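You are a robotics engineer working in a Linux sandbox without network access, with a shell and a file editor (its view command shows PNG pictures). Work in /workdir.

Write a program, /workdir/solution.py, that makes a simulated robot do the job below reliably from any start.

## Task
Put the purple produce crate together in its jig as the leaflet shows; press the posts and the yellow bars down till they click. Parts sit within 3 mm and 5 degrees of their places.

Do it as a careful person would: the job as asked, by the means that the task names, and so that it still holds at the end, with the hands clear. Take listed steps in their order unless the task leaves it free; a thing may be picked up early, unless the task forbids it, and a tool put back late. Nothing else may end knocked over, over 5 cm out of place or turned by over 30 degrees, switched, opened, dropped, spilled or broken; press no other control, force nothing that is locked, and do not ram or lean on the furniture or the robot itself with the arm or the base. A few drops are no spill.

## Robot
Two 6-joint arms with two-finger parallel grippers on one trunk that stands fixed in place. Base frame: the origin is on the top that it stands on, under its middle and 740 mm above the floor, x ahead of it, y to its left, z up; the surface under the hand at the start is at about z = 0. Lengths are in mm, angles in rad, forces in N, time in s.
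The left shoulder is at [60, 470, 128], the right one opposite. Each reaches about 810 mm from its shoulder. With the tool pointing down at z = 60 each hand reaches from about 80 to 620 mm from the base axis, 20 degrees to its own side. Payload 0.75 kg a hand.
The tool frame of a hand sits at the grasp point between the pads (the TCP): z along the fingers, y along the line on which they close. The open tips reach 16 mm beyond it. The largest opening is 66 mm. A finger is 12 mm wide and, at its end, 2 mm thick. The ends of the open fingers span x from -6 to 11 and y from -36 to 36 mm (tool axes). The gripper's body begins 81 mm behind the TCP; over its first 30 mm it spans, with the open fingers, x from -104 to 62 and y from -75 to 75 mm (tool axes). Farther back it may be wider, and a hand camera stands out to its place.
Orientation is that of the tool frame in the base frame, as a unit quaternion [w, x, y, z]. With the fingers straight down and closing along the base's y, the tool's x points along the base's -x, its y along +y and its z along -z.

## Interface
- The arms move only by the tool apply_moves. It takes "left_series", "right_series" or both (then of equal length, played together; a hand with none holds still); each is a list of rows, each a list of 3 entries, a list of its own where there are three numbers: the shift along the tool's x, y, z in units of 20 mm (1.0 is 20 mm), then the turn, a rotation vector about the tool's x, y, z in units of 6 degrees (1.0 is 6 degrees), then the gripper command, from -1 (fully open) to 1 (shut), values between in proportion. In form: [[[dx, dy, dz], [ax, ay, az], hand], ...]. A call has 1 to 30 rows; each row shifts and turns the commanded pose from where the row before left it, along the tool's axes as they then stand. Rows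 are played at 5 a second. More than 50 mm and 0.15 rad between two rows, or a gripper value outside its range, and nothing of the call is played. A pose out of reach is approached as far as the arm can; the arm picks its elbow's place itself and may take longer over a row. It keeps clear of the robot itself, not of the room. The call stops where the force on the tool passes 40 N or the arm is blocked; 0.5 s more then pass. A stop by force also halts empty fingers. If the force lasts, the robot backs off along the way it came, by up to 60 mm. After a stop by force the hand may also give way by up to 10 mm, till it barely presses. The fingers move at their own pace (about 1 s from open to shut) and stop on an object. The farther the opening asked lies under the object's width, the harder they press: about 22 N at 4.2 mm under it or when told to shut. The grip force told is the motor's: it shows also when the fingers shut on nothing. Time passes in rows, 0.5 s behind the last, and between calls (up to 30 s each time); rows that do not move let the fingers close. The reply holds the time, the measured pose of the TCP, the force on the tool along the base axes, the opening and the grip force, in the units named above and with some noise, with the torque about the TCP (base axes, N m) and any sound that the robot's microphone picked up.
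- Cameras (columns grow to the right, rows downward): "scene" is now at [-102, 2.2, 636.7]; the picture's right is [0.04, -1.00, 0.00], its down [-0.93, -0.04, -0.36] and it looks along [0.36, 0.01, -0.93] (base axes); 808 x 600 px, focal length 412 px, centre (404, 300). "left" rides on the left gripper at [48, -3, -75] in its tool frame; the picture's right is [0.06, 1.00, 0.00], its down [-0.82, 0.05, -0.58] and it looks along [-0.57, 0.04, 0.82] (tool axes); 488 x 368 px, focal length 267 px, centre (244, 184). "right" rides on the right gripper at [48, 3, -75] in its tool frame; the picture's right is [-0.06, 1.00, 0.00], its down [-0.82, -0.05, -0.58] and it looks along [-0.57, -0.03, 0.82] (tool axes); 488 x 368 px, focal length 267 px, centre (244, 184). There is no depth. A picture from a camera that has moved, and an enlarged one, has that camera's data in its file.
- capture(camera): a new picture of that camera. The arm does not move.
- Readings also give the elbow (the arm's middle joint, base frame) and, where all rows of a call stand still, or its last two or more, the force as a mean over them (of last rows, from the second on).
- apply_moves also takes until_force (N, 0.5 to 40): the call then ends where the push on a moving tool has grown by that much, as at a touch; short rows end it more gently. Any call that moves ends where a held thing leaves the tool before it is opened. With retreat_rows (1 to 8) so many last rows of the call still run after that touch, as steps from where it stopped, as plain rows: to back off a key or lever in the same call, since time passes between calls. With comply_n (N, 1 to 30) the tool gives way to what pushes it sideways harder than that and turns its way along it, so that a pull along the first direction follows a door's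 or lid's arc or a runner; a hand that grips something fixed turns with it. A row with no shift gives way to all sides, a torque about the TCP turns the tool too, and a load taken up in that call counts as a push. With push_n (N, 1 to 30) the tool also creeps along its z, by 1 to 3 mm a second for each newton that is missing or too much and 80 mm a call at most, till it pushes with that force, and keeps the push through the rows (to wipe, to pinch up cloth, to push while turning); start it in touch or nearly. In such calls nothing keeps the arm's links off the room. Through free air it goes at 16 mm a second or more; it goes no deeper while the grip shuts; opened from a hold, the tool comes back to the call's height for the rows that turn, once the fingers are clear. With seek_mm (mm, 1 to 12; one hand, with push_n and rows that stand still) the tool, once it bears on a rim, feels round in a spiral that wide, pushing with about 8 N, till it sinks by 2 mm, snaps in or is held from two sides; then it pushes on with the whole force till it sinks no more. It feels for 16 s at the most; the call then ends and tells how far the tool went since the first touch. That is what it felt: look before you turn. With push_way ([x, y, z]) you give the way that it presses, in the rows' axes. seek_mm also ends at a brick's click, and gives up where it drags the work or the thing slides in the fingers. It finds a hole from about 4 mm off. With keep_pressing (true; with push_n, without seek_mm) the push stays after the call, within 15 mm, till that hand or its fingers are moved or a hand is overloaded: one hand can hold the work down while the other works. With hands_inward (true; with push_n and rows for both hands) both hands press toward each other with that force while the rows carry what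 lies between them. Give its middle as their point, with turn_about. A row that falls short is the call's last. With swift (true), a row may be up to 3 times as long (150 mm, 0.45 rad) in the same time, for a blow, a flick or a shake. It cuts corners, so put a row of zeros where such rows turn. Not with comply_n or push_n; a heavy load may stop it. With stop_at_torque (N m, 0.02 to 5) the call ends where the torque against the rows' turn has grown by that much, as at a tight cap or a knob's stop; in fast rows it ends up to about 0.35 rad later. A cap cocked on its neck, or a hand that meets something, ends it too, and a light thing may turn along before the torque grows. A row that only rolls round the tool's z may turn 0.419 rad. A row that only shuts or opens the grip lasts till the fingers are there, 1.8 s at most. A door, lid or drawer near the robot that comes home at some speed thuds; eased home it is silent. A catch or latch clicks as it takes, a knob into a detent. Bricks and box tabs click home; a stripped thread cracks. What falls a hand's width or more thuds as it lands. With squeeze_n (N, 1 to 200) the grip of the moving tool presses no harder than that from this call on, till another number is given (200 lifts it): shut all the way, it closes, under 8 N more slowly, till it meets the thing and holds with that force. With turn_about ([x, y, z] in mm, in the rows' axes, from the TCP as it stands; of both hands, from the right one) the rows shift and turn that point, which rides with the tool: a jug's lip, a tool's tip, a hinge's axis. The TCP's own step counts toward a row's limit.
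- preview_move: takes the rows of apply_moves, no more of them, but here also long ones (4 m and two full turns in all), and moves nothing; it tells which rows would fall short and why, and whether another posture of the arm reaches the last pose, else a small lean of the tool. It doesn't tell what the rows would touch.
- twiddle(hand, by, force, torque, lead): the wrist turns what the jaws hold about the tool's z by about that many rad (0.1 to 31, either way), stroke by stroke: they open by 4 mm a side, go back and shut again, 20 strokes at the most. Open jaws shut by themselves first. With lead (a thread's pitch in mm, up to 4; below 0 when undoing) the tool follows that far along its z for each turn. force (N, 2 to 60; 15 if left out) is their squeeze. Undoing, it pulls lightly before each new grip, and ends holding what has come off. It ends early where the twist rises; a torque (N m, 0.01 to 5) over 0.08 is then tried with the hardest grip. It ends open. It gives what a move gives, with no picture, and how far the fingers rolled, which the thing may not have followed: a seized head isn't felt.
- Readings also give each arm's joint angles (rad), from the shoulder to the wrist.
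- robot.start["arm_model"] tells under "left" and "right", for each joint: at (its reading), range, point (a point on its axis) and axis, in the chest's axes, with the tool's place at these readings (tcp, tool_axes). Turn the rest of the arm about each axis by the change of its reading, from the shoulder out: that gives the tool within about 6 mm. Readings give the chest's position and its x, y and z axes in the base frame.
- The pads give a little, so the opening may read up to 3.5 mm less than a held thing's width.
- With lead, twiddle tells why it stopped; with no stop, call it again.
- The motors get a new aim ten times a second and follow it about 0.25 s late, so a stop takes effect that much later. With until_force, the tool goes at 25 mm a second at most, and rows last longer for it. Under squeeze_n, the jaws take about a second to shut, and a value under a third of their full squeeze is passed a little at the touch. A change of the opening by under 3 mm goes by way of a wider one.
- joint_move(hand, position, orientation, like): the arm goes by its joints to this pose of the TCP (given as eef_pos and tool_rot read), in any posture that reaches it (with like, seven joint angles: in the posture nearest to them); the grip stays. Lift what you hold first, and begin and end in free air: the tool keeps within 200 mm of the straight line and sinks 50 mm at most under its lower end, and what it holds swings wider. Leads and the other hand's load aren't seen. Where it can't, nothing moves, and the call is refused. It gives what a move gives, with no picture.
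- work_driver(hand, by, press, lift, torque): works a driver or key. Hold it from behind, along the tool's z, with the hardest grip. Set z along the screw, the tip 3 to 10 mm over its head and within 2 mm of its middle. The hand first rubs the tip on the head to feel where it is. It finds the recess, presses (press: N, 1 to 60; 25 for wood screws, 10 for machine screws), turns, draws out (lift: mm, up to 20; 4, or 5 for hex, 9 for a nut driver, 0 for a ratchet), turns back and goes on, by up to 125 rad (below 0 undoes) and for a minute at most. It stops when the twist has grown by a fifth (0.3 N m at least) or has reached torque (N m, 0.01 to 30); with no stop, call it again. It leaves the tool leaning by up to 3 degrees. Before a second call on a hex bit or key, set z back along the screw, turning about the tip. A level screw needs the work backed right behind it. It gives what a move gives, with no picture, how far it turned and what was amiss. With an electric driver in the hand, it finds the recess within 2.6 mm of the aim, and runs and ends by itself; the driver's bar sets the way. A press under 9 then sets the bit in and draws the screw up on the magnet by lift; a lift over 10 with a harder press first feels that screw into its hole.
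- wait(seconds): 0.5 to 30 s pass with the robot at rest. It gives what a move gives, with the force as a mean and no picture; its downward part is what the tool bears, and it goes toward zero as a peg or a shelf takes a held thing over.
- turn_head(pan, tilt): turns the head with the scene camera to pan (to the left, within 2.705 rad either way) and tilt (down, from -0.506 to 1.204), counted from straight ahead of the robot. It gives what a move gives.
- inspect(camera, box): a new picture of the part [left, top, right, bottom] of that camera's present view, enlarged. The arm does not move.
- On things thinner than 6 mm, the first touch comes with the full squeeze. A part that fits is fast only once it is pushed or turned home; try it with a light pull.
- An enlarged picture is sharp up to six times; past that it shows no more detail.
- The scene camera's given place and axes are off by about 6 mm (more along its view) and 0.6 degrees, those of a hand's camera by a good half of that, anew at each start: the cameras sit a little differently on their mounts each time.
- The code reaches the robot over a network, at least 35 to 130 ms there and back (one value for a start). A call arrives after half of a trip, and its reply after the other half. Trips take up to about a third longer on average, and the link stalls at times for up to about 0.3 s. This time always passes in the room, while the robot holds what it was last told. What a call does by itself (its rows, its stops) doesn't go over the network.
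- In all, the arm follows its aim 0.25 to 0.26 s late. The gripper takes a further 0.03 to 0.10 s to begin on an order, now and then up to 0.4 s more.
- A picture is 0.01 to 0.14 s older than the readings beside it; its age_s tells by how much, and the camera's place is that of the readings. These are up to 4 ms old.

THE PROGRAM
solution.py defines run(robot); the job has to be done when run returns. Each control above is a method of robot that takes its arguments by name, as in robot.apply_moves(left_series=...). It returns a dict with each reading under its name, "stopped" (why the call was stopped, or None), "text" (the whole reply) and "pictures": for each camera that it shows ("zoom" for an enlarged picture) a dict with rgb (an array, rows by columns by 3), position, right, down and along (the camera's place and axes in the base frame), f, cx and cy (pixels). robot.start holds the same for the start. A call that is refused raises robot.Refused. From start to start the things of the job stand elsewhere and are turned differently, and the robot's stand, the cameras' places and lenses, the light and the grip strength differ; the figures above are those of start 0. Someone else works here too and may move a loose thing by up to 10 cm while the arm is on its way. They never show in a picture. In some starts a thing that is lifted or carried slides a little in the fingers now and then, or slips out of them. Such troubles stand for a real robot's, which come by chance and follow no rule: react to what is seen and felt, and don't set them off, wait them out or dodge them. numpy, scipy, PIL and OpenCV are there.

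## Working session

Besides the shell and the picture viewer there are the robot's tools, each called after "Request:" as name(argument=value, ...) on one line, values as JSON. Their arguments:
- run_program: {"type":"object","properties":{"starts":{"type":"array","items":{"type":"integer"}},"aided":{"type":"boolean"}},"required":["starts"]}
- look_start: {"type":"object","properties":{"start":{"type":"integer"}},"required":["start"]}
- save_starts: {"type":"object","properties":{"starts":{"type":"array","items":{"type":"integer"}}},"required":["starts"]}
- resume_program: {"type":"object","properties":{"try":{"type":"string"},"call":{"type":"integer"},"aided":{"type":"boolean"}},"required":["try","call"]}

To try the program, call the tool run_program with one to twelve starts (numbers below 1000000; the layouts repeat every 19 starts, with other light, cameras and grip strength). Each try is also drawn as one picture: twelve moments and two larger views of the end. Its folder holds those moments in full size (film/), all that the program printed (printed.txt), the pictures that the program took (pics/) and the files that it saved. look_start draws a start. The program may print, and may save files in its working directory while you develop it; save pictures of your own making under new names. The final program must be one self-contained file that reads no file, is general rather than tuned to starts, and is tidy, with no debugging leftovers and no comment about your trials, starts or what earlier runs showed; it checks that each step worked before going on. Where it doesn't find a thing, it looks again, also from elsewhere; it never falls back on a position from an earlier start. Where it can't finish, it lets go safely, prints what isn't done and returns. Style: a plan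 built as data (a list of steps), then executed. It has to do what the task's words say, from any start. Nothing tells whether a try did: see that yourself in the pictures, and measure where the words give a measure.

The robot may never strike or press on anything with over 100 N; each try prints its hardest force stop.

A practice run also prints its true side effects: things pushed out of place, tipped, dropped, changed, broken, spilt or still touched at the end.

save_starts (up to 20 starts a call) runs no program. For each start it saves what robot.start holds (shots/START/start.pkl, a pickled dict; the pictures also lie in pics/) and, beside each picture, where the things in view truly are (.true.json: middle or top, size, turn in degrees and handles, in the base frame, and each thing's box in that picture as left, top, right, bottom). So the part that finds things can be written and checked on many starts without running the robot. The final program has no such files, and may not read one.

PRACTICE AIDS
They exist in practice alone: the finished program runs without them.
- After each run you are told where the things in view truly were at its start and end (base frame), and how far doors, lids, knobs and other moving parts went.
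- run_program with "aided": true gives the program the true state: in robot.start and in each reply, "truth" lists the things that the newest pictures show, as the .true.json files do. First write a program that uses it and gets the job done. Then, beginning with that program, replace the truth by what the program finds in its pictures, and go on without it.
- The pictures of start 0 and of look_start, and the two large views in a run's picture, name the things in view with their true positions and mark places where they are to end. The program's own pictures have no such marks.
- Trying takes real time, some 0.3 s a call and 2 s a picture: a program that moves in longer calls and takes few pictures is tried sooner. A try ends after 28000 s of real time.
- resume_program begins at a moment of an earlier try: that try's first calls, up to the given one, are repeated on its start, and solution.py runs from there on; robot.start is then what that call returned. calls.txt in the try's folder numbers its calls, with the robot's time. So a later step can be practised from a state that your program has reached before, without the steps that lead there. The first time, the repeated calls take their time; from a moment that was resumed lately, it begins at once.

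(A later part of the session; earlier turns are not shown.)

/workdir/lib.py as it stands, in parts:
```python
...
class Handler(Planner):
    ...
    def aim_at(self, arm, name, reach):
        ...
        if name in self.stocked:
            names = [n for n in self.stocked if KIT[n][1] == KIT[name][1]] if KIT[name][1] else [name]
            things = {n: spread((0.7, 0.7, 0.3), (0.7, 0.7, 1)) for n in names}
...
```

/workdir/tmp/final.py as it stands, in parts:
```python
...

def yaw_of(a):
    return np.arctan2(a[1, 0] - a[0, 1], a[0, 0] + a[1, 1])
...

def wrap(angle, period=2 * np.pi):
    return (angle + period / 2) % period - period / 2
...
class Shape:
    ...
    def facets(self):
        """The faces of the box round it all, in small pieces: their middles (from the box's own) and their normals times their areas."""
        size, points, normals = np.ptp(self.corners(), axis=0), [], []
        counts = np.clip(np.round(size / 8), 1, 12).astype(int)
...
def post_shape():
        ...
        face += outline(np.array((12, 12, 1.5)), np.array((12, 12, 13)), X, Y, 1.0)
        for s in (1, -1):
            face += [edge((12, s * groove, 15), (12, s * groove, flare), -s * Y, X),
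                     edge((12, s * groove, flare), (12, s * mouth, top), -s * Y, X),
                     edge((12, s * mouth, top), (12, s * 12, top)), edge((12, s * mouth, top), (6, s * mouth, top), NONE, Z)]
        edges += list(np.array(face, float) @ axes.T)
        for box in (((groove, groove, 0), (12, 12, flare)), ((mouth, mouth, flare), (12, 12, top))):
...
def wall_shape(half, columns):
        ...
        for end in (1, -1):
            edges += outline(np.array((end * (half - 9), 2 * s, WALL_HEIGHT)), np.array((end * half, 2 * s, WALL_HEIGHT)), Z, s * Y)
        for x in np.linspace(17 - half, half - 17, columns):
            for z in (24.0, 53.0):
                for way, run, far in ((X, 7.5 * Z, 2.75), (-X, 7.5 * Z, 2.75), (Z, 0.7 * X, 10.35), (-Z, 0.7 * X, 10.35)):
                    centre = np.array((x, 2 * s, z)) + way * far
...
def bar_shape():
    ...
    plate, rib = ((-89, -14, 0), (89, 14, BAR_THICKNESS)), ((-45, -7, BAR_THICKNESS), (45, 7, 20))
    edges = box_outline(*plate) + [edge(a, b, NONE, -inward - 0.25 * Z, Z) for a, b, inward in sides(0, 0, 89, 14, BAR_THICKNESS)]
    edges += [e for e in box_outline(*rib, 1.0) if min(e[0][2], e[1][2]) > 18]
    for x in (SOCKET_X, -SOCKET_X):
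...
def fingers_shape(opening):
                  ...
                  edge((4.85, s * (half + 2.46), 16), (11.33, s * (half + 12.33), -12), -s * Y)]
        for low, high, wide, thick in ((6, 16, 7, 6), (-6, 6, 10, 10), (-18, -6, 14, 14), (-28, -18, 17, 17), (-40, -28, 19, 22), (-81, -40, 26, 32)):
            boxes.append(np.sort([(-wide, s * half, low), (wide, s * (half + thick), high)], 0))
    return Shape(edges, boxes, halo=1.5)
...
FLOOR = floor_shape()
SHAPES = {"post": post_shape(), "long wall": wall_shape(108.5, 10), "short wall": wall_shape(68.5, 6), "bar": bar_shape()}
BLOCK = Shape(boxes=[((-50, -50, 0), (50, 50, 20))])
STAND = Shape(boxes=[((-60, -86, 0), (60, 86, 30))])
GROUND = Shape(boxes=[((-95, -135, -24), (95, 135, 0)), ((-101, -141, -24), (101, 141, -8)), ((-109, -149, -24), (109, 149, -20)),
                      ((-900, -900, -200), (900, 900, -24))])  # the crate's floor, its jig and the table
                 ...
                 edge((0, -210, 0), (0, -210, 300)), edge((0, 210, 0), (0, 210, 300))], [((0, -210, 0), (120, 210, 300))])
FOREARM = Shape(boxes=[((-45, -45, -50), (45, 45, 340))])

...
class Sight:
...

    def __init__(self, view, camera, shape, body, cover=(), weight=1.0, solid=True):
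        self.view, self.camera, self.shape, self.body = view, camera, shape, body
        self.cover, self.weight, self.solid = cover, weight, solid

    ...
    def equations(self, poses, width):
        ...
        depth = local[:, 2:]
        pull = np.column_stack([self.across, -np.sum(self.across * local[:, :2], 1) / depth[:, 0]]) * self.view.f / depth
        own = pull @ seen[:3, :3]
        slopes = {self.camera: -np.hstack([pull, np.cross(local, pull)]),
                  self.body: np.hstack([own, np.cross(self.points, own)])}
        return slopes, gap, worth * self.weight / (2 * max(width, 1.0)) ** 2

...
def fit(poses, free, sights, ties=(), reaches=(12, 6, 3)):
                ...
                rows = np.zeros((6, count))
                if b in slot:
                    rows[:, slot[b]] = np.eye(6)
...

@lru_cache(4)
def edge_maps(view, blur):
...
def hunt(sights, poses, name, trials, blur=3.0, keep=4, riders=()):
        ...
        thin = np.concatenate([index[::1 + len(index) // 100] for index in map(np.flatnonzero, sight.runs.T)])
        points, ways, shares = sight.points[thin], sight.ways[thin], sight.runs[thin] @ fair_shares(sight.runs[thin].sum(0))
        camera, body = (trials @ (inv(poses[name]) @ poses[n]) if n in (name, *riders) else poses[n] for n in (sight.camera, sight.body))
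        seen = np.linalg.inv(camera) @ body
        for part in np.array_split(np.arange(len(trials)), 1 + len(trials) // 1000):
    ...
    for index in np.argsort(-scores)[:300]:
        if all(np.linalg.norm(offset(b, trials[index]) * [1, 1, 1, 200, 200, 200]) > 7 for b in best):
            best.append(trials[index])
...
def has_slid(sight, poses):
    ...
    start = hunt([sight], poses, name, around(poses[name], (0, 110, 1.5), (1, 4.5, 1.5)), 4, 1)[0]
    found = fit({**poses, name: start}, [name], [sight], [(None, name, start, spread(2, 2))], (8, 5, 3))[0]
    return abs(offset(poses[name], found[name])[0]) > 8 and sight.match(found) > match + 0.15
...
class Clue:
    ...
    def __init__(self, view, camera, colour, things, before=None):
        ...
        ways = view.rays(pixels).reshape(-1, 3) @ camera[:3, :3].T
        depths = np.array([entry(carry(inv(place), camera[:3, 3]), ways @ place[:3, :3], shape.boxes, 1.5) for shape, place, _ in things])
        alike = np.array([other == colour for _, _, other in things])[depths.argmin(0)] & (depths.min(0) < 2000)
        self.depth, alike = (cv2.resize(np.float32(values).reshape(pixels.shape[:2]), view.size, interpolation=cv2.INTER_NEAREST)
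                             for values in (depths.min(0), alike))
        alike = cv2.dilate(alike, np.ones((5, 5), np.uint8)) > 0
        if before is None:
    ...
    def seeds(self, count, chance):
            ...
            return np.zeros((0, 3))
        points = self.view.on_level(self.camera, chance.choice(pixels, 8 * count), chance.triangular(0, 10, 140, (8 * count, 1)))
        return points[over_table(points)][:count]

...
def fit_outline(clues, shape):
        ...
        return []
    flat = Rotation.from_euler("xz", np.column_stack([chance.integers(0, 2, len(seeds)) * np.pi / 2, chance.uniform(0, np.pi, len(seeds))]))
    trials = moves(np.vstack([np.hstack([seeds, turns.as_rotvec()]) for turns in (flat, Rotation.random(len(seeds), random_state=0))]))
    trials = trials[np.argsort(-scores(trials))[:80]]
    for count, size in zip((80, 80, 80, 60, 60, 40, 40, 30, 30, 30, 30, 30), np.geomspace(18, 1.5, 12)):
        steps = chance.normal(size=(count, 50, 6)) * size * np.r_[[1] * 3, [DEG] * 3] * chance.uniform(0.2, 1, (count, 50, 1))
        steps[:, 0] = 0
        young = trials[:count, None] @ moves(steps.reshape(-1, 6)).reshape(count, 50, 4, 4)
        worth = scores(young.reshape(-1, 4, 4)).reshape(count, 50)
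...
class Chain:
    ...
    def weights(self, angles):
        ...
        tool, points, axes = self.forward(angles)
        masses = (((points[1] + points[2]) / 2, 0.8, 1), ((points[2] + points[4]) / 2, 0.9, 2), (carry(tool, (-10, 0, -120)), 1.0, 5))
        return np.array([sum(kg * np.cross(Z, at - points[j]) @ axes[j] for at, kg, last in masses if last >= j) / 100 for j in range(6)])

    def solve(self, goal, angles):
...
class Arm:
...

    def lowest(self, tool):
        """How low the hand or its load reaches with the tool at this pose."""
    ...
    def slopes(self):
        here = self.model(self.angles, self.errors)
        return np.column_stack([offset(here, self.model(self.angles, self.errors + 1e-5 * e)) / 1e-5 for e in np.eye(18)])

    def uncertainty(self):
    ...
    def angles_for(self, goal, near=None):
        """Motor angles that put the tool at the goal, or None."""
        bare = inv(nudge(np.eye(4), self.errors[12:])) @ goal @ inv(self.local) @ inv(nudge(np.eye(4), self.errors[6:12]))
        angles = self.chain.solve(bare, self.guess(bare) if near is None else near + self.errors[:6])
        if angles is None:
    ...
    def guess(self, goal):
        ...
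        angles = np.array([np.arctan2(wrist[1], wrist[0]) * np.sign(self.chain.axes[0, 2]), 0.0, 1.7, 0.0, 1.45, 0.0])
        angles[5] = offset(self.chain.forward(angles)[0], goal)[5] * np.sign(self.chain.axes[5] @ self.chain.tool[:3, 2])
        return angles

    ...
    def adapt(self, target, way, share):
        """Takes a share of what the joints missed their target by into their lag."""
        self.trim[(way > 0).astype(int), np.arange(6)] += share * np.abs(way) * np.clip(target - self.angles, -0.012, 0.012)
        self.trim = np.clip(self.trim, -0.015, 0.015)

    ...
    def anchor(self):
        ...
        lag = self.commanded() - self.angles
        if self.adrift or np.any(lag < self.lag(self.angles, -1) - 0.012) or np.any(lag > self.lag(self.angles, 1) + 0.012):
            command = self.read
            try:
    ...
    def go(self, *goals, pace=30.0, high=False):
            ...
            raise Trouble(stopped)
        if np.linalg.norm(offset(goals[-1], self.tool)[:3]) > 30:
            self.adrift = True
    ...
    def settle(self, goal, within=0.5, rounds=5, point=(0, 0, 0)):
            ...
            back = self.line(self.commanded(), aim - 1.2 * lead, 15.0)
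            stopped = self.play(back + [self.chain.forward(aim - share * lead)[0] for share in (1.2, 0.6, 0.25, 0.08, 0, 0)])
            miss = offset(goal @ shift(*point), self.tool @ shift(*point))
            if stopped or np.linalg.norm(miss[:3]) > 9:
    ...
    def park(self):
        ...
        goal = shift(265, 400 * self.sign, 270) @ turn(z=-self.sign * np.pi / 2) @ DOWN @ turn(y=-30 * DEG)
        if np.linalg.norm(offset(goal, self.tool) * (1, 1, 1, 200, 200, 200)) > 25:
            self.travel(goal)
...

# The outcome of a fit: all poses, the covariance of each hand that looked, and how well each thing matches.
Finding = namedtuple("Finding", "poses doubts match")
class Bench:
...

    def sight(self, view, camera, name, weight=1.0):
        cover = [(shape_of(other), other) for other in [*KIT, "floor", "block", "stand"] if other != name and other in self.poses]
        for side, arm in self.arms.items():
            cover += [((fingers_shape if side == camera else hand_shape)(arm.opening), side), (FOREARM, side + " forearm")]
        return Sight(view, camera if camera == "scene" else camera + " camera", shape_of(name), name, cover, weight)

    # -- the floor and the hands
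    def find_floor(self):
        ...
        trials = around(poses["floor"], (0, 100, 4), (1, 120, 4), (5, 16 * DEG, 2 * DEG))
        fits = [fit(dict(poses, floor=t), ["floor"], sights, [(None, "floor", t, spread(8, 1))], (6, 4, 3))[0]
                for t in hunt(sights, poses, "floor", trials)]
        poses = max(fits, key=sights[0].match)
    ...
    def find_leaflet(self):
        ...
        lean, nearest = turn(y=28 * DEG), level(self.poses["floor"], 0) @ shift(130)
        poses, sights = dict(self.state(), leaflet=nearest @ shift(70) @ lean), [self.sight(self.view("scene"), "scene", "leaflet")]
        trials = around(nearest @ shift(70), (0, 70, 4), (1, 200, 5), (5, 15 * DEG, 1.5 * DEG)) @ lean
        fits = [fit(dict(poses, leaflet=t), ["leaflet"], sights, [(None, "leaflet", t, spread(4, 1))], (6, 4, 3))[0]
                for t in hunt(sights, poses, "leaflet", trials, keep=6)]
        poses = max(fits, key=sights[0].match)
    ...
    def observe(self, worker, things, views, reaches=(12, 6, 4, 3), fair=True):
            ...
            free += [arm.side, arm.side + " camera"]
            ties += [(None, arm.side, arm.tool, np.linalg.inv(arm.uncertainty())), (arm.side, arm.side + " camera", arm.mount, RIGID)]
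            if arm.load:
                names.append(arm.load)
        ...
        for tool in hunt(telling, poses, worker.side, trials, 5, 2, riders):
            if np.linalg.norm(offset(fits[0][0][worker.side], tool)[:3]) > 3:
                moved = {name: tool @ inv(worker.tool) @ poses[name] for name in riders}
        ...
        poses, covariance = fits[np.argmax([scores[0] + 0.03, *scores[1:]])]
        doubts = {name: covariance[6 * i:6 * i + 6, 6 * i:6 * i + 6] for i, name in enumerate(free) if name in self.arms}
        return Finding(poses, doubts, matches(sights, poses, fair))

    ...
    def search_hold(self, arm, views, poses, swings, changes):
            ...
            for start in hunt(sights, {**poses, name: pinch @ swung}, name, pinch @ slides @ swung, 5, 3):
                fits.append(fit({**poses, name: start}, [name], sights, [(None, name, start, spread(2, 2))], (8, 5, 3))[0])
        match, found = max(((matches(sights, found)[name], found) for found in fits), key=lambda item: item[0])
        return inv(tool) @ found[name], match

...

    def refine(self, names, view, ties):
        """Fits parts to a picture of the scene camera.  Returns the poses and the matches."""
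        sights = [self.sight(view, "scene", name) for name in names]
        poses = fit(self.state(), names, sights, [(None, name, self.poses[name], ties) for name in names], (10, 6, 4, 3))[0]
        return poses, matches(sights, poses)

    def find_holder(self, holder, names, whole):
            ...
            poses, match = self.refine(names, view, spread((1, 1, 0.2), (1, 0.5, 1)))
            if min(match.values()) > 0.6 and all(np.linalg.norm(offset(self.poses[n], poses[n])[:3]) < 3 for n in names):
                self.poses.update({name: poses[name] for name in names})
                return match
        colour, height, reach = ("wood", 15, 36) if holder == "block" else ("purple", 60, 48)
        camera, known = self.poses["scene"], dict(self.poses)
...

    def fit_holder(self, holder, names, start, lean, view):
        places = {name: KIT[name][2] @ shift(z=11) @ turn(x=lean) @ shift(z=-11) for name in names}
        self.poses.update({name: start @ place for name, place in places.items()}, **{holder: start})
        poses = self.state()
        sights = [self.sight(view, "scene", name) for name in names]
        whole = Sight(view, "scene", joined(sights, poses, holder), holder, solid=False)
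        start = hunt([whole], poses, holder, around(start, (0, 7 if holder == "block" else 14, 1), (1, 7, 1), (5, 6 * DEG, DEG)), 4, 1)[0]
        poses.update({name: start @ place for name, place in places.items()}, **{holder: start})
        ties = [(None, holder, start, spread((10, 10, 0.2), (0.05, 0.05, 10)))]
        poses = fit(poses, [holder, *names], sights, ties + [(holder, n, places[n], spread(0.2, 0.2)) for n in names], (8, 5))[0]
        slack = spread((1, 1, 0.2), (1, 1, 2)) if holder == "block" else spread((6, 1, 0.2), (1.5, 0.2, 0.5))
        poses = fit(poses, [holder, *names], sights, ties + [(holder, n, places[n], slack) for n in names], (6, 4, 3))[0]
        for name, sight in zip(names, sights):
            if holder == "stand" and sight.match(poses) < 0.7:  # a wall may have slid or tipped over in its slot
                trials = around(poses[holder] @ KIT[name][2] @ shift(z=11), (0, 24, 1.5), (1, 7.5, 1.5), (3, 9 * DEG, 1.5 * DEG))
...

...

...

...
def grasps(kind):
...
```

```bash
cd /workdir; cat > tmp/x6.py <<'EOF'
import sys; sys.path.insert(0,'/workdir/tmp')
from ed import *
# ---- a
sub(A,'''def yaw_of(a):''','''def apart(a, b, lever=0):
    """How far two poses are apart; a turn counts by how far it swings this lever."""
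    return np.linalg.norm(offset(a, b) * (1, 1, 1, lever, lever, lever))


def yaw_of(a):''')
sub(A,'''def wrap(angle''','''def by_first(item):
    return item[0]


def wrap(angle''')
# ---- b
sub(B,'''        """The faces of the box round it all, in small pieces: their middles (from the box's own) and their normals times their areas."""''',
'''        """The faces of the box round it all, in small pieces: their middles
        (from the box's own) and their normals times their areas."""''')
sub(B,'''                     edge((12, s * mouth, top), (12, s * 12, top)), edge((12, s * mouth, top), (6, s * mouth, top), NONE, Z)]''',
'''                     edge((12, s * mouth, top), (12, s * 12, top)),
                     edge((12, s * mouth, top), (6, s * mouth, top), NONE, Z)]''')
sub(B,'''            edges += outline(np.array((end * (half - 9), 2 * s, WALL_HEIGHT)), np.array((end * half, 2 * s, WALL_HEIGHT)), Z, s * Y)
''','''            corner = np.array((end * half, 2 * s, WALL_HEIGHT))
            edges += outline(corner - end * 9 * X, corner, Z, s * Y)
''')
sub(B,'''    for s in (1, -1):
        for end in (1, -1):
''','''    slot = ((X, 7.5 * Z, 2.75), (-X, 7.5 * Z, 2.75), (Z, 0.7 * X, 10.35), (-Z, 0.7 * X, 10.35))
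    for s in (1, -1):
        for end in (1, -1):
''')
sub(B,'''in ((X, 7.5 * Z, 2.75), (-X, 7.5 * Z, 2.75), (Z, 0.7 * X, 10.35), (-Z, 0.7 * X, 10.35)):''','''in slot:''')
sub(B,'''    edges = box_outline(*plate) + [edge(a, b''','''    edges = box_outline(*plate)
    edges += [edge(a, b''')
sub(B,'''(-18, -6, 14, 14), (-28, -18, 17, 17), (-40''','''(-18, -6, 14, 14),
                                       (-28, -18, 17, 17), (-40''')
sub(B,'''SHAPES = {"post": post_shape(), "long wall": wall_shape(108.5, 10), "short wall": wall_shape(68.5, 6), "bar": bar_shape()}''',
'''SHAPES = {"post": post_shape(), "bar": bar_shape(),
          "long wall": wall_shape(108.5, 10), "short wall": wall_shape(68.5, 6)}''')
cut(B,'GROUND = Shape(','FOREARM = ','''GROUND = Shape(boxes=[((-95, -135, -24), (95, 135, 0)),  # the crate's floor
                      ((-101, -141, -24), (101, 141, -8)), ((-109, -149, -24), (109, 149, -20)),  # its jig
                      ((-900, -900, -200), (900, 900, -24))])  # the table
LEAFLET = Shape([edge((0, -210, 0), (0, 210, 0), -Z), edge((0, -210, 300), (0, 210, 300)),
                 edge((0, -210, 0), (0, -210, 300)), edge((0, 210, 0), (0, 210, 300))],
                [((0, -210, 0), (120, 210, 300))])
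''')
# ---- c
sub(C,'''        pull = np.column_stack([self.across, -np.sum(self.across * local[:, :2], 1) / depth[:, 0]]) * self.view.f / depth
''','''        inward = -np.sum(self.across * local[:, :2], 1) / depth[:, 0]
        pull = np.column_stack([self.across, inward]) * self.view.f / depth
''')
sub(C,'''@lru_cache(4)''','''def polish(sights, poses, name, start, known, reaches):
    """Fits one pose alone, from a start that is known so well.  Returns all poses."""
    return fit({**poses, name: start}, [name], sights, [(None, name, start, known)], reaches)[0]


@lru_cache(4)''')
sub(C,'''        points, ways, shares = sight.points[thin], sight.ways[thin], sight.runs[thin] @ fair_shares(sight.runs[thin].sum(0))
        camera, body = (trials @ (inv(poses[name]) @ poses[n]) if n in (name, *riders) else poses[n] for n in (sight.camera, sight.body))
''','''        points, ways = sight.points[thin], sight.ways[thin]
        shares = sight.runs[thin] @ fair_shares(sight.runs[thin].sum(0))
        camera, body = (trials @ (inv(poses[name]) @ poses[n]) if n in (name, *riders) else poses[n]
                        for n in (sight.camera, sight.body))
''')
sub(C,'''np.linalg.norm(offset(b, trials[index]) * [1, 1, 1, 200, 200, 200]) > 7 for b in best''','''apart(other, trials[index], 200) > 7 for other in best''')
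sub(C,'''fit({**poses, name: start}, [name], [sight], [(None, name, start, spread(2, 2))], (8, 5, 3))[0]''','''polish([sight], poses, name, start, spread(2, 2), (8, 5, 3))''')
sub(C,'''shape.boxes, 1.5) for shape, place, _ in things])''','''shape.boxes, 1.5)
                           for shape, place, _ in things])''')
sub(C,'''        self.depth, alike = (cv2.resize(np.float32(values).reshape(pixels.shape[:2]), view.size, interpolation=cv2.INTER_NEAREST)
                             for values in (depths.min(0), alike))
''','''        coarse = np.float32([depths.min(0), alike]).reshape(2, *pixels.shape[:2])
        self.depth, alike = (cv2.resize(image, view.size, interpolation=cv2.INTER_NEAREST) for image in coarse)
''')
sub(C,'''        points = self.view.on_level(self.camera, chance.choice(pixels, 8 * count), chance.triangular(0, 10, 140, (8 * count, 1)))
''','''        pixels, heights = chance.choice(pixels, 8 * count), chance.triangular(0, 10, 140, (8 * count, 1))
        points = self.view.on_level(self.camera, pixels, heights)
''')
sub(C,'''    flat = Rotation.from_euler("xz", np.column_stack([chance.integers(0, 2, len(seeds)) * np.pi / 2, chance.uniform(0, np.pi, len(seeds))]))
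    trials = moves(np.vstack([np.hstack([seeds, turns.as_rotvec()]) for turns in (flat, Rotation.random(len(seeds), random_state=0))]))
''','''    faces, yaws = chance.integers(0, 2, len(seeds)) * np.pi / 2, chance.uniform(0, np.pi, len(seeds))
    flat, anyhow = Rotation.from_euler("xz", np.column_stack([faces, yaws])), Rotation.random(len(seeds), random_state=0)
    trials = moves(np.vstack([np.hstack([seeds, turns.as_rotvec()]) for turns in (flat, anyhow)]))
''')
sub(C,'''flat, anyhow = Rotation.from_euler("xz", np.column_stack([faces, yaws])), Rotation.random(len(seeds), random_state=0)
''','''flat = Rotation.from_euler("xz", np.column_stack([faces, yaws]))
    anyhow = Rotation.random(len(seeds), random_state=0)
''')
sub(C,'''        steps = chance.normal(size=(count, 50, 6)) * size * np.r_[[1] * 3, [DEG] * 3] * chance.uniform(0.2, 1, (count, 50, 1))
''','''        steps = chance.normal(size=(count, 50, 6)) * size * np.r_[[1] * 3, [DEG] * 3]
        steps *= chance.uniform(0.2, 1, (count, 50, 1))
''')
# ---- d
sub(D,'''(((points[1] + points[2]) / 2, 0.8, 1), ((points[2] + points[4]) / 2, 0.9, 2), (carry''','''(((points[1] + points[2]) / 2, 0.8, 1), ((points[2] + points[4]) / 2, 0.9, 2),
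                  (carry''')
sub(D,'''if last >= j) / 100 for j in range(6)])''','''if last >= j) / 100
                         for j in range(6)])''')
sub(D,'''        return np.column_stack([offset(here, self.model(self.angles, self.errors + 1e-5 * e)) / 1e-5 for e in np.eye(18)])
''','''        nearby = [self.model(self.angles, self.errors + 1e-5 * change) for change in np.eye(18)]
        return np.column_stack([offset(here, there) / 1e-5 for there in nearby])
''')
sub(D,'''        bare = inv(nudge(np.eye(4), self.errors[12:])) @ goal @ inv(self.local) @ inv(nudge(np.eye(4), self.errors[6:12]))
''','''        wrist, shoulder = (nudge(np.eye(4), errors) for errors in (self.errors[6:12], self.errors[12:]))
        bare = inv(shoulder) @ goal @ inv(self.local) @ inv(wrist)
''')
sub(D,'''        angles[5] = offset(self.chain.forward(angles)[0], goal)[5] * np.sign(self.chain.axes[5] @ self.chain.tool[:3, 2])
''','''        roll = offset(self.chain.forward(angles)[0], goal)[5]
        angles[5] = roll * np.sign(self.chain.axes[5] @ self.chain.tool[:3, 2])
''')
sub(D,'''        self.trim[(way > 0).astype(int), np.arange(6)] += share * np.abs(way) * np.clip(target - self.angles, -0.012, 0.012)
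''','''        miss = np.clip(target - self.angles, -0.012, 0.012)
        self.trim[(way > 0).astype(int), np.arange(6)] += share * np.abs(way) * miss
''')
sub(D,'''        if self.adrift or np.any(lag < self.lag(self.angles, -1) - 0.012) or np.any(lag > self.lag(self.angles, 1) + 0.012):
''','''        least, most = self.lag(self.angles, -1) - 0.012, self.lag(self.angles, 1) + 0.012
        if self.adrift or np.any(lag < least) or np.any(lag > most):
''')
sub(D,'''            stopped = self.play(back + [self.chain.forward(aim - share * lead)[0] for share in (1.2, 0.6, 0.25, 0.08, 0, 0)])
''','''            forth = [self.chain.forward(aim - share * lead)[0] for share in (1.2, 0.6, 0.25, 0.08, 0, 0)]
            stopped = self.play(back + forth)
''')
sub(D,'''np.linalg.norm(offset(goals[-1], self.tool)[:3]) > 30''','''apart(goals[-1], self.tool) > 30''')
sub(D,'''np.linalg.norm(offset(goal, self.tool) * (1, 1, 1, 200, 200, 200)) > 25''','''apart(goal, self.tool, 200) > 25''')
sub(D,'''    def lowest(self, tool):''','''    def seen_by(self, camera):
        """What a camera can see of the hand."""
        return fingers_shape(self.opening) if camera == self.side else hand_shape(self.opening)

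    def lowest(self, tool):''')
# ---- e
sub(E,'''    def sight(self, view, camera, name, weight=1.0):
        cover = [(shape_of(other), other) for other in [*KIT, "floor", "block", "stand"] if other != name and other in self.poses]
        for side, arm in self.arms.items():
            cover += [((fingers_shape if side == camera else hand_shape)(arm.opening), side), (FOREARM, side + " forearm")]
        return Sight(view, camera if camera == "scene" else camera + " camera", shape_of(name), name, cover, weight)
''','''    def things(self):
        """The parts and their holders, as far as their places are known."""
        return [name for name in [*KIT, "floor", "block", "stand"] if name in self.poses]

    def sight(self, view, camera, name):
        cover = [(shape_of(other), other) for other in self.things() if other != name]
        for side, arm in self.arms.items():
            cover += [(arm.seen_by(camera), side), (FOREARM, side + " forearm")]
        return Sight(view, camera if camera == "scene" else camera + " camera", shape_of(name), name, cover)
''')
sub(C,'''body, cover=(), weight=1.0, solid=True):''','''body, cover=(), solid=True):''')
sub(C,'''self.cover, self.weight, self.solid = cover, weight, solid''','''self.cover, self.solid = cover, solid''')
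sub(C,'''worth * self.weight / (2''','''worth / (2''')
sub(E,'''        fits = [fit(dict(poses, floor=t), ["floor"], sights, [(None, "floor", t, spread(8, 1))], (6, 4, 3))[0]
                for t in hunt(sights, poses, "floor", trials)]''','''        fits = [polish(sights, poses, "floor", start, spread(8, 1), (6, 4, 3))
                for start in hunt(sights, poses, "floor", trials)]''')
sub(E,'''        poses, sights = dict(self.state(), leaflet=nearest @ shift(70) @ lean), [self.sight(self.view("scene"), "scene", "leaflet")]
''','''        poses = dict(self.state(), leaflet=nearest @ shift(70) @ lean)
        sights = [self.sight(self.view("scene"), "scene", "leaflet")]
''')
sub(E,'''        fits = [fit(dict(poses, leaflet=t), ["leaflet"], sights, [(None, "leaflet", t, spread(4, 1))], (6, 4, 3))[0]
                for t in hunt(sights, poses, "leaflet", trials, keep=6)]''','''        fits = [polish(sights, poses, "leaflet", start, spread(4, 1), (6, 4, 3))
                for start in hunt(sights, poses, "leaflet", trials, keep=6)]''')
sub(E,'''np.linalg.inv(arm.uncertainty())), (arm.side, arm.side''','''np.linalg.inv(arm.uncertainty())),
                     (arm.side, arm.side''')
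sub(E,'''np.linalg.norm(offset(fits[0][0][worker.side], tool)[:3]) > 3''','''apart(fits[0][0][worker.side], tool) > 3''')
sub(E,'''6 * i:6 * i + 6] for i, name in enumerate(free) if name in self.arms}''','''6 * i:6 * i + 6]
                  for i, name in enumerate(free) if name in self.arms}''')
sub(E,'''fit({**poses, name: start}, [name], sights, [(None, name, start, spread(2, 2))], (8, 5, 3))[0])''','''polish(sights, poses, name, start, spread(2, 2), (8, 5, 3)))''')
sub(E,'''key=lambda item: item[0])
        return inv(tool)''','''key=by_first)
        return inv(tool)''')
sub(E,'''    def refine(self, names, view, ties):''','''    def refine(self, names, view, known):''')
sub(E,'''        poses = fit(self.state(), names, sights, [(None, name, self.poses[name], ties) for name in names], (10, 6, 4, 3))[0]
''','''        poses = self.state()
        poses = fit(poses, names, sights, [(None, name, poses[name], known) for name in names], (10, 6, 4, 3))[0]
''')
sub(E,'''all(np.linalg.norm(offset(self.poses[n], poses[n])[:3]) < 3 for n in names)''','''all(apart(self.poses[name], poses[name]) < 3 for name in names)''')
cut(E,'''        colour, height, reach = ("wood", 15, 36)''','''    def fit_holder(''','''        known = dict(self.poses)
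        colour, height, side = ("wood", 15, -1) if holder == "block" else ("purple", 60, 1)
        expected = known[holder][1, 3] if holder in known else 280 * side
        patches = blobs(whole, known["scene"], colour, height, 700, 29)
        for patch in sorted(patches, key=lambda points: abs(points[:, 1].mean() - expected))[:3]:
            best = self.holder_trials(holder, names, whole, patch)
            view = self.view("scene", carry(best[0], corners), 14)
            starts = distinct(best, lambda t: np.vstack([(t @ KIT[name][2])[:3, 3] for name in names]), 4)
            results = [self.fit_holder(holder, names, start, lean, view)
                       for start in starts for lean in ((0,) if holder == "block" else (3.3 * DEG, -3.3 * DEG))]
            poses, match = max(results, key=lambda result: sum(result[1].values()))
            note('find_holder', holder, [np.mean(list(r[1].values())) for r in results], match, six(poses[holder]))
            self.poses = dict(known)
            in_crate = any(self.overlaps(name, poses[name], self.placed) for name in names)
            if np.mean(list(match.values())) > 0.5 and not in_crate:
                self.poses.update({name: poses[name] for name in [holder, *names]})
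                return match
        return dict.fromkeys(names, 0.0)

    def holder_trials(self, holder, names, whole, patch):
        """Poses about a patch at which a holder and its parts show their colours, the best first."""
        camera, reach = self.poses["scene"], 36 if holder == "block" else 48
        centre = shift(*(patch[:, :2].min(0) + patch[:, :2].max(0)) / 2)
        trials = around(centre, (0, reach, 3), (1, reach, 3), (5, np.pi, 3 * DEG))
        if holder == "stand":
            trials = trials @ shift(*-np.mean([KIT[name][2][:2, 3] for name in names], 0))

        def showing(colour, points):
            return coloured(whole, camera, trials, points, colour)

        shares = showing(colour_of(names[0]), np.vstack([carry(KIT[name][2], INNER[kind_of(name)]) for name in names]))
        if holder == "block":
            shares += 0.5 * showing("wood", lattice((-46, 0, 46), (-46, 0, 46), [12]))
        else:
            shares -= 0.3 * showing("purple", [carry(KIT[name][2], (end * (shape_of(name).boxes[0, 1, 0] + 6), 0, 90))
                                               for name in names for end in (1, -1)])
            shares += 0.1 * showing("wood", lattice((-50, 0, 50), (-78, -44, 0, 44, 78), [30]))
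        return trials[np.argsort(-shares)[:1500]]

''')
sub(E,'''# The outcome of a fit''','''# Points of a part at which its colour shows while it stands in its holder.
INNER = {"post": lattice((-9, 9), (-9, 9), (35, 70, 105)),
         "long wall": lattice(np.linspace(-104, 104, 7), [0], (40, 70, 92)),
         "short wall": lattice(np.linspace(-64, 64, 5), [0], (40, 70, 92))}

# The outcome of a fit''')
sub(E,'''    def fit_holder(self, holder, names, start, lean, view):
''','''    def fit_holder(self, holder, names, start, lean, view):
        """Fits a holder's parts, leaning so in it, first all as one and then each by itself."""
''')
sub(E,'''        start = hunt([whole], poses, holder, around(start, (0, 7 if holder == "block" else 14, 1), (1, 7, 1), (5, 6 * DEG, DEG)), 4, 1)[0]
''','''        trials = around(start, (0, 7 if holder == "block" else 14, 1), (1, 7, 1), (5, 6 * DEG, DEG))
        start = hunt([whole], poses, holder, trials, 4, 1)[0]
''')
cut(E,'''        ties = [(None, holder, start, spread((10, 10, 0.2)''','''                poses = max([poses, *fits]''','''        slack = spread((1, 1, 0.2), (1, 1, 2)) if holder == "block" else spread((6, 1, 0.2), (1.5, 0.2, 0.5))
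        for known, reaches in ((spread(0.2, 0.2), (8, 5)), (slack, (6, 4, 3))):
            ties = [(None, holder, start, spread((10, 10, 0.2), (0.05, 0.05, 10)))]
            ties += [(holder, name, places[name], known) for name in names]
            poses = fit(poses, [holder, *names], sights, ties, reaches)[0]
        for name, sight in zip(names, sights):
            if holder == "stand" and sight.match(poses) < 0.7:  # a wall may have slid or tipped over in its slot
                pivot = poses[holder] @ KIT[name][2] @ shift(z=11)
                trials = around(pivot, (0, 24, 1.5), (1, 7.5, 1.5), (3, 9 * DEG, 1.5 * DEG)) @ shift(z=-11)
                fits = [polish([sight], poses, name, trial, slack, (6, 4, 3))
                        for trial in hunt([sight], poses, name, trials, 4, 2)]
''')
sub(E,'''                self.poses[name] = hunt([self.sight(view, "scene", name)], self.state(), name,
                                        around(self.poses[name], (0, 20, 1), (1, 6, 1), (5, 3 * DEG, 0.5 * DEG)), 5, 1)[0]
''','''                trials = around(self.poses[name], (0, 20, 1), (1, 6, 1), (5, 3 * DEG, 0.5 * DEG))
                self.poses[name] = hunt([self.sight(view, "scene", name)], self.state(), name, trials, 5, 1)[0]
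''')
cut(E,'''        low, high = shape_of(name).corners()[[0, -1]]''','''        return np.any([shape.holds''','''        xs, _, zs = np.linspace(*shape_of(name).corners()[[0, -1]], 9)[1:-1].T
        core = carry(place, lattice(xs, (-1.5, 1.5), zs))
        solids = [(shape_of(other), self.poses[other]) for other in others if other != name]
        solids.append((GROUND, self.poses["floor"]))
''')
sub(E,'''for name in [*KIT, "floor", "block", "stand"] if name in poses]
        things += [((fingers_shape if side == camera else hand_shape)(arm.opening), arm.tool, "black") for side, arm in self.arms.items()]
''','''for name in self.things()]
        things += [(arm.seen_by(camera), arm.tool, "black") for arm in self.arms.values()]
''')
sub(E,'''        flat = turn(*np.cross(up, Z) / np.sinc(np.arccos(min(up[2], 1)) / np.pi)) @ pose(axes=rough[:3, :3]) @ shift(*-shape.middle())
''','''        righting = turn(*np.cross(up, Z) / np.sinc(np.arccos(min(up[2], 1)) / np.pi))
        flat = righting @ pose(axes=rough[:3, :3]) @ shift(*-shape.middle())
''')
sub(E,'''"""Tries these poses of a part against close pictures of all three cameras.  Returns the best match and its pose."""''','''"""Tries these poses of a part against close pictures of all cameras.  Returns the best match and its pose."""''')
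sub(E,'''fit({**poses, name: start}, [name], sights, [(None, name, start, spread(8, 8))], (16, 12, 8, 5, 3))[0]''','''polish(sights, poses, name, start, spread(8, 8), (16, 12, 8, 5, 3))''')
sub(E,'''max(results, key=lambda result: result[0])''','''max(results, key=by_first)''')
cut(E,'''        shape, best = shape_of(name), (0.0, None)''','''    def find_loose''','''        middle, best = pose(shape_of(name).middle()), (0.0, None)
        starts = [found @ inv(middle) @ flip for found in fit_outline(clues, shape_of(name)) for flip in flips(name)]
        starts += self.haunts[name][-2:]
        while starts and best[0] < SURE:
            near = [apart(start @ middle, starts[0] @ middle) < 60 for start in starts]
            best = max(best, self.fit_stray(name, [start for start, close in zip(starts, near) if close]), key=by_first)
            starts = [start for start, close in zip(starts, near) if not close]
        return best

''')
sub(E,'''self.clue(arm.side, colour_of(name))]), key=lambda result: result[0])''','''self.clue(arm.side, colour_of(name))]), key=by_first)''')
# ---- f
cut(F,'''        ways = [(along, 2.5 + abs(tilt)''','''    return found


@cache
def pinches''','''        heights = {tilt: 2.5 + abs(tilt) / 15 if kind == "bar" else WALL_HEIGHT - 25 * np.cos(tilt * DEG)
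                   for tilt in (0, 8, -8, 16, -16, 26, -26, 36, 45)}
        ways = [(along, height, tilt, (along / 25) ** 2)
                for along in range(-far, far + 1, 15) for tilt, height in heights.items()]
    found = [Grasp(shift(along, 0, height) @ turn(y=tilt * DEG) @ DOWN @ shift(z=-16),
                   WIDTH[kind], WIDTH[kind] + 19, cost + (tilt / 30) ** 2) for along, height, tilt, cost in ways]
    if "wall" in kind:  # shallow and narrow, for walls that lean toward each other in their stand
        found += [Grasp(shift(z=11) @ grasp.hand, grasp.width, grasp.width + 9, grasp.cost + 8)
                  for grasp in found if grasp.cost < 1]
''')
sub(F,'''            found.append(Grasp(hand, width, width + 14 + 3 * (kind == "post"), cost + (lever / (25 if press else 45)) ** 2, press))
''','''            cost += (lever / (25 if press else 45)) ** 2
            found.append(Grasp(hand, width, width + (17 if kind == "post" else 14), cost, press))
''')
sub(F,'''s * Z, width) for x, width in ((0, 20)''','''s * Z, width)
                  for x, width in ((0, 20)''')
sub(F,'''"bar": (-1, 9, 66, 50), "long wall"''','''"bar": (-1, 9, 66, 50),
                            "long wall"''')
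sub(F,'''"""The way (part's frame) by which a hand comes to this grasp: along the part's sides, and as nearly from above as may be."""''',
'''"""The way (part's frame) by which a hand comes to this grasp: along
    the part's sides, and as nearly from above as may be."""''')
sub(F,'''        return (max(12 - gaps.min(), 0) / 5) ** 2 + 3 * max(4 - gaps.min(), 0) + np.maximum(1 - gaps, 0).sum() + 4 * max(-ground, 0)
''','''        tight = (max(12 - gaps.min(), 0) / 5) ** 2 + 3 * max(4 - gaps.min(), 0)
        return tight + np.maximum(1 - gaps, 0).sum() + 4 * max(-ground, 0)
''')
sub(F,'''np.linalg.norm(offset(tool, old) * (1, 1, 1, 60, 60, 60)) < 20''','''apart(tool, old, 60) < 20''')
sub(F,'''        return min(options, key=lambda option: option[0])''','''        return min(options, key=by_first)''')
sub(F,'''            for grasp, like in partners(kind, held, [g for g in options(kind) if g.cost + extra < least] if extra < least else []):
''','''            for grasp, like in partners(kind, held, [grasp for grasp in options(kind) if grasp.cost + extra < least]):
''')
sub(F,'''sorted(takings, key=lambda taking: taking[0])''','''sorted(takings, key=by_first)''')
sub(F,'''sorted(indirect, key=lambda taking: taking[0])''','''sorted(indirect, key=by_first)''')
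sub(F,'''        holds = sorted([hold for hold in holds if lean_of(hold[1] @ DOWN) < 5 * DEG], key=lambda hold: hold[0].cost)[:12]
''','''        holds = [(grasp, tool) for grasp, tool in holds if lean_of(tool @ DOWN) < 5 * DEG]
        holds = sorted(holds, key=lambda hold: hold[0].cost)[:12]
''')
sub(F,'''            if cost < 30 and self.over_floor(middle + way) == self.over_floor(middle) and GROUND.distance(carry(inv(self.poses["floor"]), points)) > -0.5:
''','''            same_ground = self.over_floor(middle + way) == self.over_floor(middle)
            if cost < 30 and same_ground and GROUND.distance(carry(inv(self.poses["floor"]), points)) > -0.5:
''')
sub(F,'''        return sorted(options, key=lambda option: option[0])[:12]''','''        return sorted(options, key=by_first)[:12]''')
cut(F,'''        hits = [entry(carry(inv(part), eye)''','''            for yaw, arm in product(range(0, 360, 45)''','''        hits = [entry(carry(inv(part), eye), (rays + margin) @ part[:3, :3], shape.boxes)
                for margin in (0 * X, 6 * X, -6 * X, 6 * Y, -6 * Y)]
        spots = [(np.linalg.norm(aside) / 12, eye + ray * hit)
                 for aside, ray, hit, last in zip(asides, rays, np.min(hits, 0), np.max(hits, 0)) if last < 2]
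        options = [(cost + lever, way, after, spot)
                   for cost, way, after in self.roomiest(name) for lever, spot in spots]
        for cost, way, after, spot in sorted(options, key=by_first)[:150]:
''')
sub(F,'''                sunk = (carry(after, shape.corners())[:, 2].max() - spot[2]) * Z
''','''                sunk = min(carry(after, shape.corners())[:, 2].max() - spot[2], 0) * Z
''')
sub(F,'''                    total += self.crowding(name, pose(share * (way + np.minimum(sunk, 0))) @ tool, 0) / 2 if total < least else 0
''','''                    total += self.crowding(name, pose(share * (way + sunk)) @ tool, 0) / 2 if total < least else 0
''')
# ---- g
sub(G,'''            steps, room, farthest = lattice(range(0, 85, 4), (0, -10, 10, -20, 20, -40, 40), (0, -10, 10)), 12, FOOT_RADIUS + 16
''','''            steps = lattice(range(0, 85, 4), (0, -10, 10, -20, 20, -40, 40), (0, -10, 10))
            room, farthest = 12, FOOT_RADIUS + 16
''')
sub(G,'''@ inv(away) @ part, abs(x) + 2 * abs(y) + 2 * abs(yaw)) for x, y, yaw in steps]''','''@ inv(away) @ part,
                   abs(x) + 2 * abs(y) + 2 * abs(yaw)) for x, y, yaw in steps]''')
sub(G,'''np.linalg.norm(offset(over(rest), arm.tool)[:3]) > 1.8''','''apart(over(rest), arm.tool) > 1.8''')
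sub(G,'''        for swings, changes in (([0], [np.eye(4)]), ((30, -30, 60, -60, 90, -90), [np.eye(4)]), ([0], flips(name)[1:] + slides)):
''','''        same, *flipped = flips(name)
        for swings, changes in (([0], [same]), ((30, -30, 60, -60, 90, -90), [same]), ([0], flipped + slides)):
''')
sub(G,'''np.linalg.norm(offset(hold, giver.hold) * (1, 1, 1, 80, 80, 80)) < 10''','''apart(hold, giver.hold, 80) < 10''')
sub(G,'''tool[:3, :3]), 1) for x, y, _ in lattice(range(20, 340, 40), range(180, 520, 40), [0])]''','''tool[:3, :3]), 1)
                 for x, y in product(range(20, 340, 40), range(180, 520, 40))]''')
# ---- h
sub(H,'''"""Finds the part, the arm and the grasp to begin with, after dragging a hemmed-in part out a few times if that helps."""''','''"""Finds the part, the arm and the grasp to begin with, after dragging a hemmed-in part out if that helps."""''')
sub(H,'''            plan = self.best_drag(names[0], cost - 4) if names[0] not in self.stocked and cost > 16 and drags < 3 else None
''','''            hemmed_in = names[0] not in self.stocked and cost > 16
            plan = self.best_drag(names[0], cost - 4) if hemmed_in and drags < 3 else None
''')
sub(H,'''            fitting, resting = self.fitting(arm, arm.load, self.held(arm), place), self.resting(arm, arm.load, self.held(arm))
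''','''            held = self.held(arm)
            fitting, resting = self.fitting(arm, arm.load, held, place), self.resting(arm, arm.load, held)
''')
sub(H,'''"""The wall with one lower corner so deep in its groove and so far back from its end, and the other end raised."""''','''"""The wall with one lower corner so deep in its groove and so far back, and the other end raised."""''')
sub(H,'''else spread(0.3, 0.2)) for n, place in self.placed.items()]''','''else spread(0.3, 0.2))
                 for n, place in self.placed.items()]''')
EOF
python3 tmp/x6.py && ./build.sh && python3 strip.py tmp/final.py && awk 'length>120 {print FNR": "$0}' tmp/final.py; wc -l tmp/final.py
```

```text
2276 tmp/final.py
```

```bash
cd /workdir; mkdir -p tmp/old; cat tmp/src_v7/[a-z]_*.py src/harness.py > tmp/old/lib.py; cat > tmp/t43.py <<'E'
import sys,time,re; sys.path[:0]=[sys.argv[1],'/workdir/src']
import lib, dev
from lib import *
lib.show=lambda *a:None
class R(dev.Replay):
    def __getattr__(s,name):
        g=dev.Replay.__getattr__(s,name)
        def h(**k):
            r=g(**k); old=s.log[s.n][1]
            f=lambda d:np.array(re.findall(r'-?\d+\.?\d*(?:e-?\d+)?',str(d)),float)
            a,b=f(k),f(old)
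            if a.shape!=b.shape or (len(a) and np.abs(a-b).max()>0.02): print('DIFFERS',s.n,name)
            return r
        return h
for run,ck,first in [x.split(':') for x in sys.argv[2:]]:
    ck,first=int(ck),int(first); print('=====',run,ck)
    try:
        if ck==0: r=R(run,0); b=Fitter(Logged(r))
        else: r=R(run,ck); b=restore(r,run,ck,False); b.before=None
        for step in PLAN[first:]: carry_out(b,step)
    except dev.Replay.End as e: print('end',e)
E
grep -n "checkpoint draw" runs/032_start14/log.txt runs/032_start25/log.txt | cut -d: -f1,3 | cut -c6-32 | tr '\n' ';'; S="032_start23:0:0 032_start14:54:1 032_start14:190:2 032_start14:700:9 032_start25:477:8"; echo
```

```text
032_start14/log.txt:[54 103;032_start14/log.txt:[76 163;032_start14/log.txt:[105 22;032_start14/log.txt:[119 24;032_start14/log.txt:[190 40;032_start14/log.txt:[253 54;032_start14/log.txt:[492 98;032_start14/log.txt:[585 11;032_start14/log.txt:[651 13;032_start14/log.txt:[659 13;032_start14/log.txt:[675 13;032_start14/log.txt:[700 14;032_start25/log.txt:[182 30;032_start25/log.txt:[289 47;032_start25/log.txt:[331 54;032_start25/log.txt:[433 73;032_start25/log.txt:[441 75;032_start25/log.txt:[457 78;032_start25/log.txt:[476 82;
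```

```bash
cd /workdir; S="032_start23:0:0 032_start14:54:1 032_start14:190:2 032_start14:700:9 032_start25:476:8"; export OMP_NUM_THREADS=1; timeout 570 python3 tmp/t43.py /workdir/tmp/old $S > tmp/o1 2>&1 & timeout 570 python3 tmp/t43.py /workdir $S > tmp/o2 2>&1; wait; wc -l tmp/o1 tmp/o2; diff tmp/o1 tmp/o2 | head -20; grep -E "=====|^end|DIFFERS|CRASH" tmp/o2 | awk '{print $1,$2,$3,$4}' | head -30 | tr '\n' ';'
```

```text
  313 tmp/o1
  313 tmp/o2
  626 total
37c37
< [40 70s] aim_at post 2 {'post 1': 0.83, 'post 4': 0.0, 'post 2': 0.8, 'post 3': 0.0} tool [ 1.18 -0.87  1.29 -0.09 -0.08 -0.04] part [-0.19  0.09  0.   -0.13 -0.21 -0.23]
---
> [40 70s] aim_at post 2 {'post 3': 0.0, 'post 4': 0.0, 'post 1': 0.83, 'post 2': 0.8} tool [ 1.18 -0.87  1.29 -0.09 -0.08 -0.04] part [-0.19  0.09  0.   -0.13 -0.21 -0.23]
41c41
< [43 75s] aim_at post 2 {'post 1': 0.69, 'post 4': 0.0, 'post 2': 0.76, 'post 3': 0.17} tool [-0.29  0.14  0.64  0.04  0.09 -0.03] part [ 0.03  0.02  0.02 -0.03 -0.03 -0.04]
---
> [43 75s] aim_at post 2 {'post 3': 0.17, 'post 4': 0.0, 'post 1': 0.69, 'post 2': 0.76} tool [-0.29  0.14  0.64  0.04  0.09 -0.03] part [ 0.03  0.02  0.02 -0.03 -0.03 -0.04]
105c105
< [96 171s] aim_at post 3 {'post 1': 0.86, 'post 4': 0.85, 'post 3': 0.73} tool [-0.43 -0.17  0.32  0.14  0.06 -0.07] part [-0.12  0.03 -0.01  0.14 -0.26 -0.1 ]
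---
> [96 171s] aim_at post 3 {'post 3': 0.73, 'post 4': 0.85, 'post 1': 0.86} tool [-0.43 -0.17  0.32  0.14  0.06 -0.07] part [-0.12  0.03 -0.01  0.14 -0.26 -0.1 ]
109c109
< [99 177s] aim_at post 3 {'post 1': 0.0, 'post 4': 0.54, 'post 3': 0.75} tool [-0.2   0.41  0.89 -0.03 -0.   -0.  ] part [-0.02 -0.03  0.04  0.03 -0.07 -0.06]
---
> [99 177s] aim_at post 3 {'post 3': 0.75, 'post 4': 0.54, 'post 1': 0.0} tool [-0.2   0.41  0.89 -0.03 -0.   -0.  ] part [-0.02 -0.03  0.04  0.03 -0.07 -0.06]
===== 032_start23 0 ;DIFFERS 104 apply_moves ;DIFFERS 105 apply_moves ;end call 106: joint_move;===== 032_start14 54 ;DIFFERS 60 inspect ;DIFFERS 61 inspect ;DIFFERS 62 inspect ;end call 63: inspect;===== 032_start14 190 ;DIFFERS 196 inspect ;DIFFERS 197 inspect ;DIFFERS 198 inspect ;end call 199: inspect;===== 032_start14 700 ;DIFFERS 706 inspect ;DIFFERS 707 inspect ;DIFFERS 708 inspect ;DIFFERS 724 inspect ;DIFFERS 729 apply_moves ;DIFFERS 742 inspect ;DIFFERS 743 apply_moves ;DIFFERS 788 inspect ;DIFFERS 789 inspect ;===== 032_start25 476 ;DIFFERS 483 inspect ;DIFFERS 485 inspect ;DIFFERS 501 inspect ;DIFFERS 502 inspect ;end call 503: apply_moves;
```

```bash
cd /workdir; python3 - <<'E'
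import sys; sys.path.insert(0,'/workdir/tmp')
from ed import *
sub(G,"names = [n for n in self.stocked if KIT","names = [n for n in sorted(self.stocked) if KIT")
sub('/workdir/tmp/old/lib.py',"names = [n for n in self.stocked if KIT","names = [n for n in sorted(self.stocked) if KIT")
E
./build.sh; grep -n "^\[10[1-5] " tmp/o2 | head -12 | cut -c1-170; grep "^\[10[1-5] " runs/032_start23/log.txt | cut -c1-170; grep "checkpoint \(press\|slide\)" runs/032_start23/log.txt | cut -d' ' -f1 | tr '\n' ' '
```

```text
111:[101 181s]    settle [ 1.12 -0.46  1.17] [ 0.15 -0.01  0.09] [ 1  1  1 -1 -1  1] [-1.16 -4.47 -3.9   1.18  3.61 -8.43] [1.  0.2 1.7]
112:[102 183s]    settle [ 0.09 -0.95 -0.01] [-0.   -0.02 -0.02] [ 1  1  1 -1 -1  1] [ 3.34  0.45 -3.97 -0.47  1.58 -0.86] [1.6 0.  2.8]
113:[103 185s] clasp post 3 23.5 miss [ 0.7  -1.43  0.53  0.28  0.22 -0.4 ] 0.0
114:[103 185s] way_out [0. 0. 0. 0. 0. 0.]
116:[104 187s]    glide [ 1.57  0.76 -0.2 ] [ 0.03  0.23 -0.76] [ 0 -1 -1  1  1 -1] [ -3.5   -9.72 -17.13  -3.64  -1.28  -3.59] [-0.7  0.4 -4.5]
118:[105 188s]    go [  -1.93    0.86 -144.3 ]
119:[105 188s]    anchor right True [ -19.33  -49.41 -485.63   33.47  503.36 -141.43]
[101 181s]    settle [ 1.12 -0.46  1.17] [ 0.15 -0.01  0.09] [ 1  1  1 -1 -1  1] [-1.16 -4.47 -3.9   1.18  3.61 -8.43] [1.  0.2 1.7]
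[102 183s]    settle [ 0.09 -0.95 -0.01] [-0.   -0.02 -0.02] [ 1  1  1 -1 -1  1] [ 3.34  0.45 -3.97 -0.47  1.58 -0.86] [1.6 0.  2.8]
[103 185s] clasp post 3 23.5 miss [ 0.7  -1.43  0.53  0.28  0.22 -0.4 ] 0.0
[103 185s] way_out [0. 0. 0. 0. 0. 0.]
[104 187s] INJECTED post 3 0 9
[105 188s]    glide [ 0.82  1.05 -2.04] [-0.51 -0.15 -0.59] [ 0 -1 -1  1  1 -1] [ -4.48   1.01 -17.25  -2.12  -0.55  -5.72] [ 2.1  0.4 -0.1]
[90 [149 [177 [205 [244 [281 [318 [376 [434 [466 
```

```bash
cd /workdir; S="032_start23:149:3 032_start14:700:9 032_start25:476:8 032_start14:585:8"; export OMP_NUM_THREADS=1 PYTHONHASHSEED=0; timeout 570 python3 tmp/t43.py /workdir/tmp/old $S > tmp/o1 2>&1 & timeout 570 python3 tmp/t43.py /workdir $S > tmp/o2 2>&1; wait; wc -l tmp/o1 tmp/o2; diff tmp/o1 tmp/o2 | head -10 | cut -c1-200; grep -E "=====|^end|DIFFERS|CRASH" tmp/o2 | awk '{print $1,$2,$3,$4}' | head -30 | tr '\n' ';'; python3 tmp/t11.py 0 5 q > tmp/o1 & python3 tmp/t11.py 14 19 q; wait; cat tmp/o1
```

```text
  367 tmp/o1
  367 tmp/o2
  734 total
===== 032_start23 149 ;DIFFERS 238 apply_moves ;DIFFERS 239 apply_moves ;DIFFERS 240 apply_moves ;DIFFERS 241 apply_moves ;DIFFERS 242 apply_moves ;end call 243: joint_move;===== 032_start14 700 ;DIFFERS 706 inspect ;DIFFERS 707 inspect ;DIFFERS 708 inspect ;DIFFERS 724 inspect ;DIFFERS 729 apply_moves ;DIFFERS 742 inspect ;DIFFERS 743 apply_moves ;DIFFERS 788 inspect ;DIFFERS 789 inspect ;===== 032_start25 476 ;DIFFERS 483 inspect ;DIFFERS 485 inspect ;DIFFERS 501 inspect ;DIFFERS 502 inspect ;end call 503: apply_moves;===== 032_start14 585 ;DIFFERS 591 inspect ;DIFFERS 592 inspect ;DIFFERS 593 inspect ;end call 636: wait;14 [True, 10] [1.4 0.9 0.8 0.4 1.5 4.  2.2 1.4 1.6 0.6] 6
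15 [True, 10] [0.9 1.  0.6 0.3 0.8 0.1 0.4 2.2 1.  0.5] 6
16 [True, 10] [1.4 1.  1.3 1.5 1.3 2.8 1.1 1.1 0.4 1.5] 6
17 [True, 10] [0.3 0.4 0.9 0.8 0.6 1.6 1.8 0.4 0.6 1.1] 6
18 [True, 10] [2.  2.  1.9 1.7 1.8 2.  2.2 1.9 0.5 0.8] 6
0 [True, 10] [1.  1.7 0.8 1.5 0.4 0.6 0.9 2.5 0.7 0.6] 7
1 [True, 10] [3.6 3.6 3.3 3.4 0.2 0.8 1.  0.6 3.5 3.1] 6
2 [True, 10] [1.2 1.3 1.5 1.1 0.5 0.5 7.6 1.1 1.5 0.6] 6
3 [True, 10] [0.6 0.2 0.6 0.2 1.  1.4 1.8 1.  0.5 1.7] 6
4 [True, 10] [0.6 0.7 0.8 0.8 0.8 0.7 1.2 1.3 0.6 0.1] 6
```

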